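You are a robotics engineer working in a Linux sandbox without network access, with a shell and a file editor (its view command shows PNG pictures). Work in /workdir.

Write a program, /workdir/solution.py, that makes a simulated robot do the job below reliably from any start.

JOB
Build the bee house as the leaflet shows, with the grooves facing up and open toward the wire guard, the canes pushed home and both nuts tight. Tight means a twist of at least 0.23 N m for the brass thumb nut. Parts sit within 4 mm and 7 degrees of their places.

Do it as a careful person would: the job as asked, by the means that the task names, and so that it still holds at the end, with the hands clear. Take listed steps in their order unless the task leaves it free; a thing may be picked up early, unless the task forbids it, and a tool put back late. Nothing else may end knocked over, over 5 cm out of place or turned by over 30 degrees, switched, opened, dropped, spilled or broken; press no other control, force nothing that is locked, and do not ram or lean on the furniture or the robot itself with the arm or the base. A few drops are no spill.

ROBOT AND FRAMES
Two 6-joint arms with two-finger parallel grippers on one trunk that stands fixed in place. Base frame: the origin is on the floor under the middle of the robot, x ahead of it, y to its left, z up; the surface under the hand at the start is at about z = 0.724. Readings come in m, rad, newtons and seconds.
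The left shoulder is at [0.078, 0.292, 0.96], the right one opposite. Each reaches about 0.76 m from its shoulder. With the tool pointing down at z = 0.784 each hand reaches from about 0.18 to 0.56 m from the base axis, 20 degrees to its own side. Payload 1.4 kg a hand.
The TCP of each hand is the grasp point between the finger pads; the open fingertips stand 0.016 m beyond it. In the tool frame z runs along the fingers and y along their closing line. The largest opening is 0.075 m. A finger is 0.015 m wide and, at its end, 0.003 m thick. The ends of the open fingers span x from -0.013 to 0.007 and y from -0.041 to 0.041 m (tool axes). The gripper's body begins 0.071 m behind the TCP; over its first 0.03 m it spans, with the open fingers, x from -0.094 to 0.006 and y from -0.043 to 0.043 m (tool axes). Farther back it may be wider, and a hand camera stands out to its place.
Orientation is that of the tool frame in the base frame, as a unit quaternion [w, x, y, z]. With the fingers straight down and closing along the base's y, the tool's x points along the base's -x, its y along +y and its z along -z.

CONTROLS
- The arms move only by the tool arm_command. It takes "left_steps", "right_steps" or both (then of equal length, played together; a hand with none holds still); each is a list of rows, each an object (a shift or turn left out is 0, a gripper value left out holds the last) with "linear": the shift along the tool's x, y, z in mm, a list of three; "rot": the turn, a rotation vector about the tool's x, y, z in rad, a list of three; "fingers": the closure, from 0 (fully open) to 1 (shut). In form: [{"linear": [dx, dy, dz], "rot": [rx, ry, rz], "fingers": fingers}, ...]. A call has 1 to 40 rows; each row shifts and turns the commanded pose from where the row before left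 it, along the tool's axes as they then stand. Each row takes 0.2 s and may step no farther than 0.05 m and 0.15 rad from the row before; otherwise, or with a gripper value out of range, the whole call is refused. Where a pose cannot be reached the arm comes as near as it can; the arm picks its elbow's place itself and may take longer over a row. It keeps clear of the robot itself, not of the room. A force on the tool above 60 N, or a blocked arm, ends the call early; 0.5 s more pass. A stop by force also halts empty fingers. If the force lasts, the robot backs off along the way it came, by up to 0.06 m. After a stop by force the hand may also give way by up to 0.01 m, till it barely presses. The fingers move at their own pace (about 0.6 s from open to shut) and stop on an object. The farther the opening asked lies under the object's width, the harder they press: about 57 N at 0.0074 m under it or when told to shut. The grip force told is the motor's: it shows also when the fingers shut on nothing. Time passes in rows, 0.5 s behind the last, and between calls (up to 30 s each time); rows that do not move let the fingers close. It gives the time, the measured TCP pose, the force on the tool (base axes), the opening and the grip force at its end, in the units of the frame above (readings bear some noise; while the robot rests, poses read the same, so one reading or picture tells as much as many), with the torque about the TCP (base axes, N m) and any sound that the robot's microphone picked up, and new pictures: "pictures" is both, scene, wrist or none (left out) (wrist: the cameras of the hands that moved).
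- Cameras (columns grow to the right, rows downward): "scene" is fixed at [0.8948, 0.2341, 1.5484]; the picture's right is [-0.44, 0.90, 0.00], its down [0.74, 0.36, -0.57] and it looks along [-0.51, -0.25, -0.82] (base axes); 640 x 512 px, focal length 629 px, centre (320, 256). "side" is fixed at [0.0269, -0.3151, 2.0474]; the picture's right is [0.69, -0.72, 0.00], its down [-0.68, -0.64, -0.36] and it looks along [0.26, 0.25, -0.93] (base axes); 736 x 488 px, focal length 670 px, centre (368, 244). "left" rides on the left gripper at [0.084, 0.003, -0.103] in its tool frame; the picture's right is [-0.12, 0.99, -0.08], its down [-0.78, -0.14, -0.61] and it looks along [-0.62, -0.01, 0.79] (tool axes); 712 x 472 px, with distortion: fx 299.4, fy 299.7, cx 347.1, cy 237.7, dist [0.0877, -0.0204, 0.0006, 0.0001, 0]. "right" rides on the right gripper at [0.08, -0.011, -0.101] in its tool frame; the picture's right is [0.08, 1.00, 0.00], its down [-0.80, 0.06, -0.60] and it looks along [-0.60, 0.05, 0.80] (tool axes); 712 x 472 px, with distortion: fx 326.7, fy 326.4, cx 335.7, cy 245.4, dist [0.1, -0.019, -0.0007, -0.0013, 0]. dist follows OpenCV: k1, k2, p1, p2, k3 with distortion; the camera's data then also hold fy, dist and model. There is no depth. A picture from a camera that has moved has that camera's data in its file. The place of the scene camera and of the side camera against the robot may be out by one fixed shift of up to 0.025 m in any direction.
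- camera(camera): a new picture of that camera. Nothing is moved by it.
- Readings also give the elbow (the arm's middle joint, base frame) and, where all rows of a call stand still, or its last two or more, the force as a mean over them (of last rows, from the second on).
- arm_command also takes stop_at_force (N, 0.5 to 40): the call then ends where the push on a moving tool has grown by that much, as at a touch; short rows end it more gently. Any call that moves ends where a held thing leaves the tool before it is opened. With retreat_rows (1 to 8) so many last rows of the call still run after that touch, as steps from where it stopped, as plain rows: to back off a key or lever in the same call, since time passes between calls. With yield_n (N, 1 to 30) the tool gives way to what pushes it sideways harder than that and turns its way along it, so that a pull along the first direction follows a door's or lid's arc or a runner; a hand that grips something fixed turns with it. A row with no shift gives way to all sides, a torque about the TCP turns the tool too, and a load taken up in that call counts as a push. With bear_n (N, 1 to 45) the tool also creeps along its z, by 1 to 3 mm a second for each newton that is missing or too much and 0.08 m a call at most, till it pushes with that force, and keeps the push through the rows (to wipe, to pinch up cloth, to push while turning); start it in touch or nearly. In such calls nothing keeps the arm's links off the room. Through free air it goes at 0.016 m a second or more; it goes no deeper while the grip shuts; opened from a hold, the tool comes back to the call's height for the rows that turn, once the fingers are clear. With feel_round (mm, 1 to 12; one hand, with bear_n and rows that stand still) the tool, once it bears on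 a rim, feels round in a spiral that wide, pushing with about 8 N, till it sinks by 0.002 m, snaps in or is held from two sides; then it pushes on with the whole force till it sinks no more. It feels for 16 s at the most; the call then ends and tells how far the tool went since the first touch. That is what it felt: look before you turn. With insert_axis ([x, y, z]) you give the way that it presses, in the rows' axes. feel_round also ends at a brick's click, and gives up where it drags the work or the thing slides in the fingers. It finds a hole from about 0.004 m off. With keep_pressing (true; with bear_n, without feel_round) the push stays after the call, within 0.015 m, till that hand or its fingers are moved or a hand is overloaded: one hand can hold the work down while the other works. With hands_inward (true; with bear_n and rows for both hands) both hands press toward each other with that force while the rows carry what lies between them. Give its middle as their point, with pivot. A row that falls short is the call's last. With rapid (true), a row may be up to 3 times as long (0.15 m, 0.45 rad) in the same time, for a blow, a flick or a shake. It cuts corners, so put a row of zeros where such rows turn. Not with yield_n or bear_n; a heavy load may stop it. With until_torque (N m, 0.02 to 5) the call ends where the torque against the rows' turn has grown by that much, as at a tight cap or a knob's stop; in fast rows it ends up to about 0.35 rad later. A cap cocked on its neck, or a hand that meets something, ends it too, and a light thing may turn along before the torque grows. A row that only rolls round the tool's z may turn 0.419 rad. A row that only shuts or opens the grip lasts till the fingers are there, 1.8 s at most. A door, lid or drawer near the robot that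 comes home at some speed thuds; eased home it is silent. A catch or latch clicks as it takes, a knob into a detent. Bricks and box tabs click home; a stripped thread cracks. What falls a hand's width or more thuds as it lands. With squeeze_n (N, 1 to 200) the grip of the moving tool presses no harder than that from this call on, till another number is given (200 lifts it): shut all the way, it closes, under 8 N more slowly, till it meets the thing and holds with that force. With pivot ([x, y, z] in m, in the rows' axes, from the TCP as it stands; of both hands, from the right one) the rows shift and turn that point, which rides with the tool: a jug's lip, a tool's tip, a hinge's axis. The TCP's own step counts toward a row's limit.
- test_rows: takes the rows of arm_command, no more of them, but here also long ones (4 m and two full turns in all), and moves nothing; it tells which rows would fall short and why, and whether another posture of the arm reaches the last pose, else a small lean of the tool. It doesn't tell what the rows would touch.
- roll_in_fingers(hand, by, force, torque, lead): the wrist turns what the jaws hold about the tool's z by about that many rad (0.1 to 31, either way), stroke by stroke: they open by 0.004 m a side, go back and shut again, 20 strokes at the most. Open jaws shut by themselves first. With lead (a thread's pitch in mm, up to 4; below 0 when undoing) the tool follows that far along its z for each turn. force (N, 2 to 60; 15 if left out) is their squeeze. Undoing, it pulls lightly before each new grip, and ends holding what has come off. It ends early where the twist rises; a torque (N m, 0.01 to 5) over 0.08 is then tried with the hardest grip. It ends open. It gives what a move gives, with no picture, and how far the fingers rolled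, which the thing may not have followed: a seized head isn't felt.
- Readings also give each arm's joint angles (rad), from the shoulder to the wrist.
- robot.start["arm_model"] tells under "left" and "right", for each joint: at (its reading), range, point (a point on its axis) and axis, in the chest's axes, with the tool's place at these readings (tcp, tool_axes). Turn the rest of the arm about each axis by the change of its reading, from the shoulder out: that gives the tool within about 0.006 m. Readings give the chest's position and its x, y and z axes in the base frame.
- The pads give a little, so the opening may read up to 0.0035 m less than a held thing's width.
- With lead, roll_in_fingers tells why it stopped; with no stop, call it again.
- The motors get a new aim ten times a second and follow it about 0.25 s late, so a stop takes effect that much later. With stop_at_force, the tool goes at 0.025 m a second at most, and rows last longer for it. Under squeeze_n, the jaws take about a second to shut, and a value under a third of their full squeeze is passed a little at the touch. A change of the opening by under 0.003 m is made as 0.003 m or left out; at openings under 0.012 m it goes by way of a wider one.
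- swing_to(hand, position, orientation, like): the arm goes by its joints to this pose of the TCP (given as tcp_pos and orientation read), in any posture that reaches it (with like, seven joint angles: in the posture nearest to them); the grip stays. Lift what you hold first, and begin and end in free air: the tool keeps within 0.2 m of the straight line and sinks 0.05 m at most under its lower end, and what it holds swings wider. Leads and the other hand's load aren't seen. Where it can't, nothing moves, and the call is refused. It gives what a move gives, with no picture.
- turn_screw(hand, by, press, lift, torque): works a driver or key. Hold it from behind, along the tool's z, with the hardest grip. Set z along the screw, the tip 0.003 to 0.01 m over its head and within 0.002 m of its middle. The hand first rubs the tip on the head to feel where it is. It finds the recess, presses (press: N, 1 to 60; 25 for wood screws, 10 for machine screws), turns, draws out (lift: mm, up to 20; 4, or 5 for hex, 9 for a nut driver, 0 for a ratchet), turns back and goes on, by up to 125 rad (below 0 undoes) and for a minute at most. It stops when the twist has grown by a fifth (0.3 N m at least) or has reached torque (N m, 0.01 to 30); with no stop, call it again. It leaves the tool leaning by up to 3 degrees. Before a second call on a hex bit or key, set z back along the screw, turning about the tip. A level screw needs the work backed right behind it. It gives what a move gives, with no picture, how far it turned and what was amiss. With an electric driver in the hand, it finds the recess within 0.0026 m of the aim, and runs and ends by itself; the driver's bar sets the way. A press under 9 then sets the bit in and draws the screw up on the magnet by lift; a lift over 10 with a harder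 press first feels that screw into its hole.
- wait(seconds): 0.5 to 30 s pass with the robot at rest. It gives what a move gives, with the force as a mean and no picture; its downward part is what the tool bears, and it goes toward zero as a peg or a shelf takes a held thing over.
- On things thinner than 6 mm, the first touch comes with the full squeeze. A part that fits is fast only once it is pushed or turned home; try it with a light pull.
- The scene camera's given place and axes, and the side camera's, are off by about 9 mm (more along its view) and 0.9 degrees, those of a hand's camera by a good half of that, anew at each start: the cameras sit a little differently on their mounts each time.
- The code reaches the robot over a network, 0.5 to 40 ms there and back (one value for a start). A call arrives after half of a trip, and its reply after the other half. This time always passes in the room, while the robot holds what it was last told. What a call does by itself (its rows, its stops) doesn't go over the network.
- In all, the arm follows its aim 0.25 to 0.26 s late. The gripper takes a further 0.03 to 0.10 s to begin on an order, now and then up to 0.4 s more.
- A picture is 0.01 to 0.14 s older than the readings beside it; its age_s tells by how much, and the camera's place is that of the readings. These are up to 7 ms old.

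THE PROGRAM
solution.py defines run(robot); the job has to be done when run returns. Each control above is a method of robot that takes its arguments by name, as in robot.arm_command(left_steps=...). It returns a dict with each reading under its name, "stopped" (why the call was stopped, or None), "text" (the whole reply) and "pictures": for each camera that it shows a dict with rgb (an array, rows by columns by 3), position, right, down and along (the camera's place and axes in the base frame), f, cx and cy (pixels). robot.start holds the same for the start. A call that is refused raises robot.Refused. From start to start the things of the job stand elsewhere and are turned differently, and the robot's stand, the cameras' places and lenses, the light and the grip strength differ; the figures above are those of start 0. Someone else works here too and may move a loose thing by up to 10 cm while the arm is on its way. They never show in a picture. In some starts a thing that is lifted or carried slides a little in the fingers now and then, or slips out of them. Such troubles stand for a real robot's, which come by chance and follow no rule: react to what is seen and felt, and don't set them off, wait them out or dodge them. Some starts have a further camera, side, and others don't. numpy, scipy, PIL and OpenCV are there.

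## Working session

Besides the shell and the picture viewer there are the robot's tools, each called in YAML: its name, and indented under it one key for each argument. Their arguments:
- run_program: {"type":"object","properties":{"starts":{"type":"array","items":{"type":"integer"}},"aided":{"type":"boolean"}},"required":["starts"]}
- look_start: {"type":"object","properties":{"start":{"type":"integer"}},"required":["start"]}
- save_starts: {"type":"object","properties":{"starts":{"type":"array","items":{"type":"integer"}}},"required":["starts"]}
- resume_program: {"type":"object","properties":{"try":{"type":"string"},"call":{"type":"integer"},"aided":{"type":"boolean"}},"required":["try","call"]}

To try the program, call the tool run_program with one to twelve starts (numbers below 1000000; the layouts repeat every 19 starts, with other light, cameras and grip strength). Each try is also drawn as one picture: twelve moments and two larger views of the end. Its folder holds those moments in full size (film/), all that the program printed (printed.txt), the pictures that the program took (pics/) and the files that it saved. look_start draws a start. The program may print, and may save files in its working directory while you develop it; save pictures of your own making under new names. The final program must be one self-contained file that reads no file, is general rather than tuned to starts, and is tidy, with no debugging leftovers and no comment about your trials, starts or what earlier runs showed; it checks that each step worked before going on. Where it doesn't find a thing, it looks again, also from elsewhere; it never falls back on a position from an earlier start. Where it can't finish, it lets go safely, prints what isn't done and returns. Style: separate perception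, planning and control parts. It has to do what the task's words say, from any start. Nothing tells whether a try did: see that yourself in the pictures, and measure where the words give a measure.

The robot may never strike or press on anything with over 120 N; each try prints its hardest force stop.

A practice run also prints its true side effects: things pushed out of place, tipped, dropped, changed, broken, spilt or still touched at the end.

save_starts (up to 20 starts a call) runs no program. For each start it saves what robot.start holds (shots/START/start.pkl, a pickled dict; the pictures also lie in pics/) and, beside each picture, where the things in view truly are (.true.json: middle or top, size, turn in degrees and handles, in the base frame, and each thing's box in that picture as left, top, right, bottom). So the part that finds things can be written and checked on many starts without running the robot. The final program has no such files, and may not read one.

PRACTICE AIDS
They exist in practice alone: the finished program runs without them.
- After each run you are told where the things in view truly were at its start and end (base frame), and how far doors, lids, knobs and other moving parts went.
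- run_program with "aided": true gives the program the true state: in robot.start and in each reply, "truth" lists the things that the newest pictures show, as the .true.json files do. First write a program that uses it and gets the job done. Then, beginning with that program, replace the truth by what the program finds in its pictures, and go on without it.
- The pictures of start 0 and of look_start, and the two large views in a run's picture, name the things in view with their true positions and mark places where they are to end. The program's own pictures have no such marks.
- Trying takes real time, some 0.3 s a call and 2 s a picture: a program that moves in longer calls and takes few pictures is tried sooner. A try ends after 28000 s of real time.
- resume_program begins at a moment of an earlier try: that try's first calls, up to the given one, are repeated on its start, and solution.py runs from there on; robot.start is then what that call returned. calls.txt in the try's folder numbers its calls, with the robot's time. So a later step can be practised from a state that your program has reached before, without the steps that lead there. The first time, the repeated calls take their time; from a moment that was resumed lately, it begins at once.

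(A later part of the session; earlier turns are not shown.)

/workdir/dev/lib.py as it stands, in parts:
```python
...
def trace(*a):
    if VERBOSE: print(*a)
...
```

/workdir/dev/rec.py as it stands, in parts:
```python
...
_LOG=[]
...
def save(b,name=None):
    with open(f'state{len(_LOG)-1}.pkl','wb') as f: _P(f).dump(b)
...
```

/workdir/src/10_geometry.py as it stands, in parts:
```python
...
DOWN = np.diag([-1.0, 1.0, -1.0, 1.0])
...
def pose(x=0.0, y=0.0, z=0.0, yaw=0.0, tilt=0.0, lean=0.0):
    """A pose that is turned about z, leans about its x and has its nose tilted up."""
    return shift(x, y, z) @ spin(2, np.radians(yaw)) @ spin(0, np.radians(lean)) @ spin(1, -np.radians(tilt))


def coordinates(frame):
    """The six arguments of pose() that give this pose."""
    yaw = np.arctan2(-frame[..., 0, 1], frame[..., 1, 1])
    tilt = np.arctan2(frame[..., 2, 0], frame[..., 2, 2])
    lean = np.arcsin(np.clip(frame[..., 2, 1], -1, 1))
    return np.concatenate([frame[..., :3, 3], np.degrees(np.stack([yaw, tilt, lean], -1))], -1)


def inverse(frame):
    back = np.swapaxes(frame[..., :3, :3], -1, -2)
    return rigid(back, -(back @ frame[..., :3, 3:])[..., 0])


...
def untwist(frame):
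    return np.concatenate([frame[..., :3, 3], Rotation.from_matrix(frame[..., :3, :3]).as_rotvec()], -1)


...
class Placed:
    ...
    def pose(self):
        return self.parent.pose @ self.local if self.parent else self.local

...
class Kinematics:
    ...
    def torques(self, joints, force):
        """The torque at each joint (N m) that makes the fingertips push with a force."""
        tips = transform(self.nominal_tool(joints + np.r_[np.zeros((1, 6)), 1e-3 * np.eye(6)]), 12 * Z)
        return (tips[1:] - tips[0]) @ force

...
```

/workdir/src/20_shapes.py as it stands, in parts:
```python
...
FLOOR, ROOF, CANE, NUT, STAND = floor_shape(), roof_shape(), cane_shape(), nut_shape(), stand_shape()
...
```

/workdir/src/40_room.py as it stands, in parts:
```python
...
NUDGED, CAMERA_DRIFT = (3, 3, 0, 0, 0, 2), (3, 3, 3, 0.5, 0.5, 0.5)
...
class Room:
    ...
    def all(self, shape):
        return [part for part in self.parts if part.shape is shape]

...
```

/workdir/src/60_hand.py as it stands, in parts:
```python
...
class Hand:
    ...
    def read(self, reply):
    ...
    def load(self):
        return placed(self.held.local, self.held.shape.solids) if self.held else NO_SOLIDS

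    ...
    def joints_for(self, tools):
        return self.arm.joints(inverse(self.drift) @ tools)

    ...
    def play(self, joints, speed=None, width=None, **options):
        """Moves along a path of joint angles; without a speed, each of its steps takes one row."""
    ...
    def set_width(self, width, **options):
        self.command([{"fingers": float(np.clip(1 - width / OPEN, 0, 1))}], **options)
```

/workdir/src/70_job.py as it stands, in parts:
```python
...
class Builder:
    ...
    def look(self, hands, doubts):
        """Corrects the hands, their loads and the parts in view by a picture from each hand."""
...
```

```bash
cd /workdir && cat > dev/e8.py <<'E'
def main(robot):
    self=b=load('/workdir/runs/037_start1/state11.pkl',robot)
    hand,other=b.hands;goal=b.goal;part,=[p for p in b.room.all(NUT) if p.parent]
    eyes=[hand]
    def show(tag,look=False):
        if look: self.look(eyes,{self.floor:NUDGED}|({} if hand.held else {part:(.3,.3,2,0,0,0)}))
        r=[l[2] for l in _LOG if 'left_wrist_torque' in l[2]][-1]
        trace(tag,coordinates(inverse(self.floor.pose@goal.seat)@part.pose)[:3],'tool',coordinates(inverse(self.floor.pose@goal.seat)@hand.pose@DOWN)[:4],coordinates(self.floor.pose)[[0,1,3]],hand.force,r.get('left_wrist_torque'),hand.width,r['left_grasp_force'],r['clock'],[l for l in r['text'].split('\n') if not l.startswith(('left_','right_','chest','clock'))])
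    yaws=np.arange(70,-147,-8.)
    for k in range(9):
        tools=pose(*part.pose[:3,3]+28*Z,yaws)@DOWN
        q=hand.joints_for(tools)
        hand.play(np.r_[[hand.joints],q[::-1] if k else q[11::-1]],picture=True);show('back',1);save(b)
        tools=pose(*part.pose[:3,3]+28*Z,yaws)@DOWN
        q=hand.joints_for(tools)
        hand.set_width(0,squeeze_n=15)
        try: hand.play(q,until_torque=0.15)
        except Setback as e: show('stop');hand.set_width(34,picture=True);show('open',1);break
        show('turned');hand.set_width(34)
    save(b)
E
./mk e8; sed -n 329p runs/037_start1/calls.txt
```

```text
1964 solution.py
329 927.9 s roll_in_fingers
```

resume_program:
  try: "037_start1"
  call: 328

```text
start 1: the program ran to its end; ended at 1005 s after 36 calls; force stops 0; side effects: none; picture: runs/038_start1/film.png
truly, at the start (base frame, m): bee house floor middle [0.513, -0.057, 0.777], turned -103.0 degrees; pale nest tray middle [0.431, 0.32, 0.722], turned -122.0 degrees; pale nest tray middle [0.394, 0.234, 0.722], turned 86.0 degrees; pale nest tray middle [0.297, -0.239, 0.722], turned 82.0 degrees; dark nest tray middle [0.291, -0.161, 0.722], turned 73.0 degrees; dark nest tray middle [0.265, -0.349, 0.722], turned 132.0 degrees; dark nest tray middle [0.367, 0.158, 0.722], turned 89.0 degrees; cane block middle [0.329, 0.079, 0.726], turned -79.0 degrees; cane block middle [0.337, -0.04, 0.726], turned -131.0 degrees; bamboo cane middle [0.634, 0.36, 0.726], turned -104.0 degrees; bamboo cane middle [0.629, 0.33, 0.726], turned -104.0 degrees; bamboo cane middle [0.618, 0.298, 0.726], turned -104.0 degrees; bamboo cane middle [0.611, 0.267, 0.726], turned -104.0 degrees; short wall middle [0.498, -0.172, 0.765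], turned -14.0 degrees; long wall middle [0.491, -0.199, 0.765], turned -14.0 degrees; short wall middle [0.484, -0.226, 0.765], turned -14.0 degrees
truly, at the end (base frame, m): bee house floor middle [0.413, 0.002, 0.777], turned -72.0 degrees; pale nest tray middle [0.405, 0.035, 0.748], turned -72.0 degrees; pale nest tray middle [0.405, 0.035, 0.764], turned -72.0 degrees; pale nest tray middle [0.405, 0.035, 0.78], turned -72.0 degrees; dark nest tray middle [0.427, -0.029, 0.748], turned -72.0 degrees; dark nest tray middle [0.427, -0.029, 0.78], turned -70.0 degrees; dark nest tray middle [0.427, -0.03, 0.764], turned -71.0 degrees; cane block middle [0.405, 0.036, 0.8], turned -71.0 degrees; cane block middle [0.426, -0.03, 0.8], turned -70.0 degrees; bamboo cane middle [0.395, 0.046, 0.799], turned -70.0 degrees; bamboo cane middle [0.424, -0.044, 0.799], turned -69.0 degrees; bamboo cane middle [0.415, -0.021, 0.799], turned -69.0 degrees; bamboo cane middle [0.403, 0.022, 0.799], turned -71.0 degrees; long wall middle [0.471, 0.022, 0.771], turned 109.0 degrees; short wall middle [0.394, 0.069, 0.771], turned 19.0 degrees; wire guard middle [0.355, -0.017, 0.771], turned 109.0 degrees
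real 410 in calls 408 calls 37
```

```bash
cd /workdir && ./tr | grep -v look
```

```text
1 back [-0.04 0.38 5.8] tool [-0.37 -0.09 33.8 50.4] [412.9 8.0 19.3] [3.4 -1.1 0.70] [0.0, 0.05, -0.01] 39.80 0.10 867.50 ["left joints allow a turn about the tool's z of: [4.014, -0.175]"]
3 turned [-0.04 0.38 5.8] tool [0.99 1.1 34.8 -164.9] [412.9 8.0 19.3] [1.1 -1.7 1.3] [-0.1, 0.0, 0.05] 21.80 13.50 875.80 ["left joints allow a turn about the tool's z of: [0.175, -3.84]"]
5 back [0.16 0.25 5.1] tool [-0.37 0.03 33.6 50.8] [412.6 8.2 18.9] [-0.10 0.60 -0.60] [-0.04, -0.02, -0.01] 33.80 0.00 883.10 ["left joints allow a turn about the tool's z of: [4.014, -0.175]"]
7 turned [0.16 0.25 5.1] tool [1.1 0.99 33.4 -164.8] [412.6 8.2 18.9] [1.0 -0.40 0.40] [-0.01, -0.07, -0.01] 22.00 12.60 890.90 ["left joints allow a turn about the tool's z of: [0.175, -3.84]"]
9 back [0.28 0.22 4.3] tool [-0.26 0.57 32.6 51.1] [412.7 8.2 19.0] [1.0 -0.40 -0.20] [0.02, 0.02, 0.0] 33.80 0.10 898.20 ["left joints allow a turn about the tool's z of: [4.014, -0.175]"]
11 turned [0.28 0.22 4.3] tool [1.4 1.2 33.2 -165.0] [412.7 8.2 19.0] [0.70 -0.70 0.70] [-0.05, 0.02, 0.07] 22.10 13.40 906.00 ["left joints allow a turn about the tool's z of: [0.175, -3.84]"]
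13 back [0.13 0.35 4.0] tool [-0.31 -0.08 32.6 50.6] [412.6 8.2 19.2] [-0.40 -0.70 0.10] [-0.03, 0.04, -0.03] 34.10 0.10 913.30 ["left joints allow a turn about the tool's z of: [4.014, -0.175]"]
15 turned [0.13 0.35 4.0] tool [1.1 0.91 32.1 -164.8] [412.6 8.2 19.2] [0.50 -0.30 0.40] [-0.03, -0.05, 0.02] 22.20 14.20 923.10 ["left joints allow a turn about the tool's z of: [0.175, -3.84]"]
17 back [0.22 0.24 3.5] tool [-0.06 0.52 30.6 50.6] [412.6 8.2 19.2] [1.0 -0.40 0.50] [0.05, 0.0, -0.01] 34.20 0.10 930.40 ["left joints allow a turn about the tool's z of: [4.014, -0.175]"]
19 turned [0.22 0.24 3.5] tool [0.25 -0.12 31.2 -165.2] [412.6 8.2 19.2] [1.7 -1.5 0.60] [0.08, 0.09, 0.04] 22.40 14.30 938.30 ["left joints allow a turn about the tool's z of: [0.175, -3.84]"]
21 back [0.13 0.24 3.2] tool [1.1 1.0 31.6 51.0] [412.6 8.3 19.0] [0.70 -0.20 0.10] [0.0, 0.01, 0.01] 34.40 0.00 945.50 ["left joints allow a turn about the tool's z of: [4.014, -0.175]"]
23 turned [0.13 0.24 3.2] tool [-0.09 0.16 31.4 -164.8] [412.6 8.3 19.0] [2.7 -2.1 0.60] [-0.09, -0.03, 0.05] 22.60 9.10 954.20 ["left joints allow a turn about the tool's z of: [0.175, -3.84]"]
25 back [0.25 0.27 2.6] tool [2.0 1.4 31.4 50.8] [412.5 8.5 18.8] [0.40 -0.40 -0.10] [0.01, 0.01, -0.06] 33.60 0.10 961.40 ["left joints allow a turn about the tool's z of: [4.014, -0.175]"]
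27 turned [0.25 0.27 2.6] tool [0.43 0.92 31.2 -164.4] [412.5 8.5 18.8] [0.50 -2.1 0.20] [-0.05, 0.0, 0.06] 22.10 13.90 969.30 ["left joints allow a turn about the tool's z of: [0.175, -3.84]"]
29 back [0.07 0.30 2.2] tool [1.1 0.16 30.0 50.6] [412.7 8.4 19.2] [4.5 -1.4 -0.20] [0.01, 0.01, -0.05] 34.10 0.00 976.30 ["left joints allow a turn about the tool's z of: [4.014, -0.175]"]
31 turned [0.07 0.30 2.2] tool [0.60 0.84 30.6 -164.9] [412.7 8.4 19.2] [1.3 -0.90 0.10] [-0.02, 0.06, 0.02] 21.80 13.90 987.20 ["left joints allow a turn about the tool's z of: [0.175, -3.84]"]
33 back [0.18 0.27 1.6] tool [-0.13 1.1 30.5 50.7] [412.8 8.4 19.2] [-2.7 2.1 -0.30] [-0.02, -0.03, -0.05] 33.80 0.00 994.20 ["left joints allow a turn about the tool's z of: [4.014, -0.175]"]
35 turned [0.18 0.27 1.6] tool [-0.12 -0.19 31.4 -165.0] [412.8 8.4 19.2] [0.80 -1.2 0.80] [-0.01, 0.06, -0.01] 21.80 13.30 1003.90 ["left joints allow a turn about the tool's z of: [0.175, -3.84]"]
```

```bash
cd /workdir && cat > dev/e8.py <<'E'
def main(robot):
    self=b=load('/workdir/runs/038_start1/state36.pkl',robot)
    hand,other=b.hands;goal=b.goal;part,=[p for p in b.room.all(NUT) if p.parent]
    eyes=[hand]
    def show(tag,look=False):
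        if look: self.look(eyes,{self.floor:(5,5,0,0,0,8)}|({} if hand.held else {part:(.3,.3,2,0,0,0)}))
        r=[l[2] for l in _LOG if 'left_wrist_torque' in l[2]][-1]
        trace(tag,coordinates(inverse(self.floor.pose@goal.seat)@part.pose)[:3],'tool',coordinates(inverse(self.floor.pose@goal.seat)@hand.pose@DOWN)[:4],'lag',np.degrees(untwist(inverse(hand.reading)@hand.aim)[5]),coordinates(self.floor.pose)[[0,1,3]],hand.force,r.get('left_wrist_torque'),hand.width,r['left_grasp_force'],r['clock'],[l for l in r['text'].split('\n') if not l.startswith(('left_','left joints','right_','chest','clock'))])
    yaws=np.arange(70,-147,-8.)
    for k in range(6):
        tools=pose(*part.pose[:3,3]+28*Z,yaws)@DOWN
        q=hand.joints_for(tools)
        hand.play(np.r_[[hand.joints],q[::-1]],picture=True);show('back',1);save(b)
        tools=pose(*part.pose[:3,3]+28*Z,yaws)@DOWN
        q=hand.joints_for(tools)
        hand.set_width(0,squeeze_n=15)
        try: hand.play(q,until_torque=0.12)
        except Setback as e: show('stop');hand.set_width(34,picture=True);show('open',1);break
        show('turned');hand.set_width(34)
    save(b)
E
./mk e8; tail -1 runs/038_start1/calls.txt
```

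```text
1964 solution.py
364 1004.8 s arm_command
```

resume_program:
  try: "038_start1"
  call: 364

```text
start 1: the program ran to its end; ended at 1034 s after 8 calls; force stops 0; side effects: none; picture: runs/039_start1/film.png
truly, at the start (base frame, m): bee house floor middle [0.513, -0.057, 0.777], turned -103.0 degrees; pale nest tray middle [0.431, 0.32, 0.722], turned -122.0 degrees; pale nest tray middle [0.394, 0.234, 0.722], turned 86.0 degrees; pale nest tray middle [0.297, -0.239, 0.722], turned 82.0 degrees; dark nest tray middle [0.291, -0.161, 0.722], turned 73.0 degrees; dark nest tray middle [0.265, -0.349, 0.722], turned 132.0 degrees; dark nest tray middle [0.367, 0.158, 0.722], turned 89.0 degrees; cane block middle [0.329, 0.079, 0.726], turned -79.0 degrees; cane block middle [0.337, -0.04, 0.726], turned -131.0 degrees; bamboo cane middle [0.634, 0.36, 0.726], turned -104.0 degrees; bamboo cane middle [0.629, 0.33, 0.726], turned -104.0 degrees; bamboo cane middle [0.618, 0.298, 0.726], turned -104.0 degrees; bamboo cane middle [0.611, 0.267, 0.726], turned -104.0 degrees; short wall middle [0.498, -0.172, 0.765], turned -14.0 degrees; long wall middle [0.491, -0.199, 0.765], turned -14.0 degrees; short wall middle [0.484, -0.226, 0.765], turned -14.0 degrees
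truly, at the end (base frame, m): bee house floor middle [0.413, 0.002, 0.777], turned -72.0 degrees; pale nest tray middle [0.405, 0.035, 0.748], turned -72.0 degrees; pale nest tray middle [0.405, 0.035, 0.764], turned -72.0 degrees; pale nest tray middle [0.405, 0.035, 0.78], turned -72.0 degrees; dark nest tray middle [0.427, -0.029, 0.748], turned -72.0 degrees; dark nest tray middle [0.427, -0.029, 0.78], turned -70.0 degrees; dark nest tray middle [0.427, -0.03, 0.764], turned -71.0 degrees; cane block middle [0.405, 0.036, 0.8], turned -71.0 degrees; cane block middle [0.426, -0.03, 0.8], turned -70.0 degrees; bamboo cane middle [0.395, 0.046, 0.799], turned -70.0 degrees; bamboo cane middle [0.424, -0.044, 0.799], turned -69.0 degrees; bamboo cane middle [0.415, -0.021, 0.799], turned -69.0 degrees; bamboo cane middle [0.404, 0.022, 0.799], turned -71.0 degrees; long wall middle [0.471, 0.022, 0.771], turned 109.0 degrees; short wall middle [0.394, 0.069, 0.771], turned 19.0 degrees; wire guard middle [0.355, -0.017, 0.771], turned 108.0 degrees
real 78 in calls 78 calls 9
```

```bash
cd /workdir && ./tr | grep -v look
```

```text
1 back [0.24 0.22 1.1] tool [1.8 1.2 29.1 50.6] lag -0.38 [412.5 8.6 18.9] [-2.1 1.3 0.00] [-0.01, -0.04, -0.02] 33.80 0.10 1011.10 []
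3 turned [0.24 0.22 1.1] tool [0.04 0.14 29.6 -164.1] lag 0.80 [412.5 8.6 18.9] [0.30 -1.5 -0.30] [-0.02, -0.03, 0.1] 21.80 15.40 1023.10 []
5 back [0.29 0.28 0.46] tool [1.0 0.60 28.4 50.7] lag -0.02 [412.5 8.6 19.1] [-1.3 1.8 -0.10] [0.0, -0.02, -0.03] 33.80 0.10 1030.30 []
7 stop [0.29 0.28 0.46] tool [1.5 0.95 28.7 41.9] lag 0.00 [412.5 8.6 19.1] [0.80 0.30 2.3] [0.02, -0.02, -0.03] 21.80 13.80 1033.10 ['stopped in row 3 (left hand): the torque grew by the amount asked; the commanded pose is now the measured one']
8 open [0.32 0.21 0.36] tool [0.83 0.68 28.5 41.8] lag -0.16 [412.5 8.7 19.0] [-0.60 0.00 0.60] [-0.01, -0.01, -0.04] 33.80 0.10 1034.00 []
```

```bash
cd /workdir && python3 - <<'E'
s=open('dev/e8.py').read()
s=s[:s.index("    yaws=")].replace('038_start1/state36','039_start1/state8')+'''
    T=lambda a:pose(*P+28*Z,a)@DOWN
    P=part.pose[:3,3]
    Q=lambda a,f:hand.joints_for(T(a))+hand.arm.torques(hand.joints_for(T(a)),-f*Z)/hand.STIFFNESS
    hand.set_width(0,squeeze_n=200);show('shut')
    hand.play(np.array([Q(61,f) for f in (0,5,10,15)]));show('press')
    for a in range(55,-100,-6):
        hand.play(np.array([Q(a+k,15) for k in (6,3,0)]));show(a)
        if _LOG[-1][2]['left_wrist_torque'][2]>0.55: break
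    hand.play(np.array([Q(a,15),Q(a+2,0)]));hand.set_width(34,picture=True);show('open',1)
    save(b)
'''
open('dev/e8.py','w').write(s)
E
./mk e8; tail -1 runs/039_start1/calls.txt
```

```text
1963 solution.py
372 1034.0 s arm_command
```

resume_program:
  try: "039_start1"
  call: 372

```text
start 1: the program ran to its end; ended at 1068 s after 30 calls; force stops 0; side effects: none; picture: runs/040_start1/film.png
truly, at the start (base frame, m): bee house floor middle [0.513, -0.057, 0.777], turned -103.0 degrees; pale nest tray middle [0.431, 0.32, 0.722], turned -122.0 degrees; pale nest tray middle [0.394, 0.234, 0.722], turned 86.0 degrees; pale nest tray middle [0.297, -0.239, 0.722], turned 82.0 degrees; dark nest tray middle [0.291, -0.161, 0.722], turned 73.0 degrees; dark nest tray middle [0.265, -0.349, 0.722], turned 132.0 degrees; dark nest tray middle [0.367, 0.158, 0.722], turned 89.0 degrees; cane block middle [0.329, 0.079, 0.726], turned -79.0 degrees; cane block middle [0.337, -0.04, 0.726], turned -131.0 degrees; bamboo cane middle [0.634, 0.36, 0.726], turned -104.0 degrees; bamboo cane middle [0.629, 0.33, 0.726], turned -104.0 degrees; bamboo cane middle [0.618, 0.298, 0.726], turned -104.0 degrees; bamboo cane middle [0.611, 0.267, 0.726], turned -104.0 degrees; short wall middle [0.498, -0.172, 0.765], turned -14.0 degrees; long wall middle [0.491, -0.199, 0.765], turned -14.0 degrees; short wall middle [0.484, -0.226, 0.765], turned -14.0 degrees
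truly, at the end (base frame, m): bee house floor middle [0.413, 0.002, 0.777], turned -72.0 degrees; pale nest tray middle [0.405, 0.035, 0.748], turned -72.0 degrees; pale nest tray middle [0.405, 0.035, 0.764], turned -72.0 degrees; pale nest tray middle [0.405, 0.035, 0.78], turned -72.0 degrees; dark nest tray middle [0.427, -0.029, 0.748], turned -72.0 degrees; dark nest tray middle [0.427, -0.029, 0.78], turned -71.0 degrees; dark nest tray middle [0.427, -0.03, 0.764], turned -71.0 degrees; cane block middle [0.405, 0.036, 0.8], turned -71.0 degrees; cane block middle [0.426, -0.03, 0.8], turned -70.0 degrees; bamboo cane middle [0.395, 0.046, 0.799], turned -70.0 degrees; bamboo cane middle [0.424, -0.043, 0.799], turned -70.0 degrees; bamboo cane middle [0.415, -0.021, 0.799], turned -69.0 degrees; bamboo cane middle [0.403, 0.022, 0.799], turned -71.0 degrees; long wall middle [0.471, 0.022, 0.771], turned 108.0 degrees; short wall middle [0.394, 0.069, 0.771], turned 19.0 degrees; wire guard middle [0.355, -0.017, 0.771], turned 108.0 degrees
real 226 in calls 225 calls 31
```

```bash
cd /workdir && ./tr | grep -v look | sed 's/\[0.32 0.21 0.36\]//; s/\[412.5 8.7 19.0\]//'
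```

```text
1 shut  tool [1.1 0.89 27.7 41.9] lag 0.00  [-0.50 0.70 -0.50] [-0.1, -0.22, -0.02] 21.40 54.40 1035.40 []
2 press  tool [0.69 2.4 24.6 41.9] lag 0.50  [3.8 -2.3 15.6] [0.15, 0.19, -0.03] 21.40 53.20 1036.70 []
3 55  tool [-0.94 1.4 24.5 37.8] lag 2.43  [-3.2 0.90 14.3] [0.02, -0.25, 0.08] 21.40 54.50 1037.80 []
4 49  tool [-0.36 1.3 24.5 31.6] lag 2.39  [-0.60 0.40 15.0] [-0.09, 0.01, 0.18] 21.40 54.30 1039.00 []
5 43  tool [-0.41 0.80 24.1 26.1] lag 2.86  [-3.7 1.7 13.3] [-0.22, -0.19, 0.27] 21.40 54.40 1040.20 []
6 37  tool [-0.01 0.46 24.2 20.8] lag 3.54  [0.80 -0.60 15.7] [0.17, 0.15, 0.26] 21.40 53.70 1041.30 []
7 31  tool [0.10 -0.00 24.0 15.2] lag 3.89  [0.60 0.00 13.9] [0.14, 0.19, 0.3] 21.40 53.80 1042.40 []
8 25  tool [0.30 -0.32 24.2 9.5] lag 4.17  [2.4 -1.5 15.1] [0.07, 0.15, 0.38] 21.40 54.00 1043.60 []
9 19  tool [0.09 -0.24 23.7 4.3] lag 4.92  [0.70 -0.70 15.3] [0.22, 0.18, 0.43] 21.50 53.60 1044.70 []
10 13  tool [0.02 -0.52 23.7 -1.5] lag 5.14  [0.10 0.10 14.9] [0.25, 0.18, 0.52] 21.50 53.60 1045.80 []
11 7  tool [-0.46 -0.59 23.8 -7.5] lag 5.07  [0.50 -0.20 14.4] [0.22, 0.15, 0.43] 21.80 53.80 1047.00 []
12 1  tool [-1.3 -0.69 24.0 -14.8] lag 3.78  [1.7 -1.2 15.5] [0.24, 0.18, 0.29] 21.80 54.00 1048.10 []
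13 -5  tool [-1.7 -0.33 23.8 -21.6] lag 2.99  [-0.90 1.0 13.7] [0.21, 0.06, 0.23] 21.60 54.40 1049.20 []
14 -11  tool [-1.1 -0.73 24.0 -26.7] lag 3.81  [0.90 -1.5 15.8] [0.26, 0.06, 0.3] 21.50 54.20 1050.30 []
15 -17  tool [-1.2 -0.94 23.9 -32.1] lag 4.40  [1.4 -1.1 15.2] [0.26, 0.09, 0.47] 21.50 54.20 1051.50 []
16 -23  tool [-1.7 -0.50 23.9 -37.7] lag 4.73  [1.4 -1.4 15.6] [0.3, 0.04, 0.47] 21.80 54.00 1052.60 []
17 -29  tool [-2.1 -0.19 24.0 -44.7] lag 3.76  [-0.60 0.10 12.8] [0.25, -0.03, 0.37] 21.80 53.80 1053.80 []
18 -35  tool [-2.0 -0.18 24.0 -51.4] lag 3.06  [-1.2 0.60 13.1] [0.1, 0.01, 0.33] 21.80 53.70 1054.90 []
19 -41  tool [-1.8 -0.96 24.2 -57.2] lag 3.20  [-0.90 -0.40 12.4] [0.18, -0.01, 0.35] 21.50 54.00 1056.00 []
20 -47  tool [-1.6 -1.3 24.3 -62.5] lag 3.89  [-1.3 -0.40 10.8] [0.19, -0.09, 0.39] 21.50 53.60 1057.20 []
21 -53  tool [-1.9 -1.0 24.5 -67.7] lag 4.71  [1.2 -2.2 13.1] [0.21, -0.16, 0.53] 21.70 54.50 1058.30 []
22 -59  tool [-2.1 -0.38 24.3 -74.2] lag 4.17  [-0.70 0.70 10.9] [0.1, -0.26, 0.39] 21.80 53.60 1059.40 []
23 -65  tool [-1.9 0.01 24.3 -80.9] lag 3.38  [-1.8 0.50 10.8] [0.09, -0.22, 0.28] 21.80 54.50 1060.50 []
24 -71  tool [-1.8 -0.71 24.3 -87.5] lag 2.83  [0.60 -0.60 12.7] [0.03, -0.03, 0.24] 21.50 53.90 1061.70 []
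25 -77  tool [-1.7 -1.3 24.2 -92.3] lag 4.00  [-1.9 1.2 13.3] [0.14, -0.25, 0.51] 21.40 54.00 1062.80 []
26 -83  tool [-2.0 -1.4 24.4 -97.7] lag 4.53  [0.00 -0.50 11.8] [-0.02, -0.17, 0.5] 21.60 54.30 1063.90 []
27 -89  tool [-2.0 -1.1 24.3 -104.3] lag 3.90  [0.30 -1.5 13.2] [-0.05, -0.3, 0.39] 21.80 54.40 1065.10 []
28 -95  tool [-2.1 -0.69 24.1 -111.0] lag 3.21  [-2.4 2.0 10.6] [0.0, -0.22, 0.27] 21.80 54.30 1066.20 []
30 open [-0.12 0.06 0.64] tool [-0.75 2.4 27.8 -110.6] lag 0.81 [413.1 8.6 18.8] [-1.9 1.1 -1.7] [-0.04, -0.03, 0.02] 33.80 0.10 1068.20 []
```

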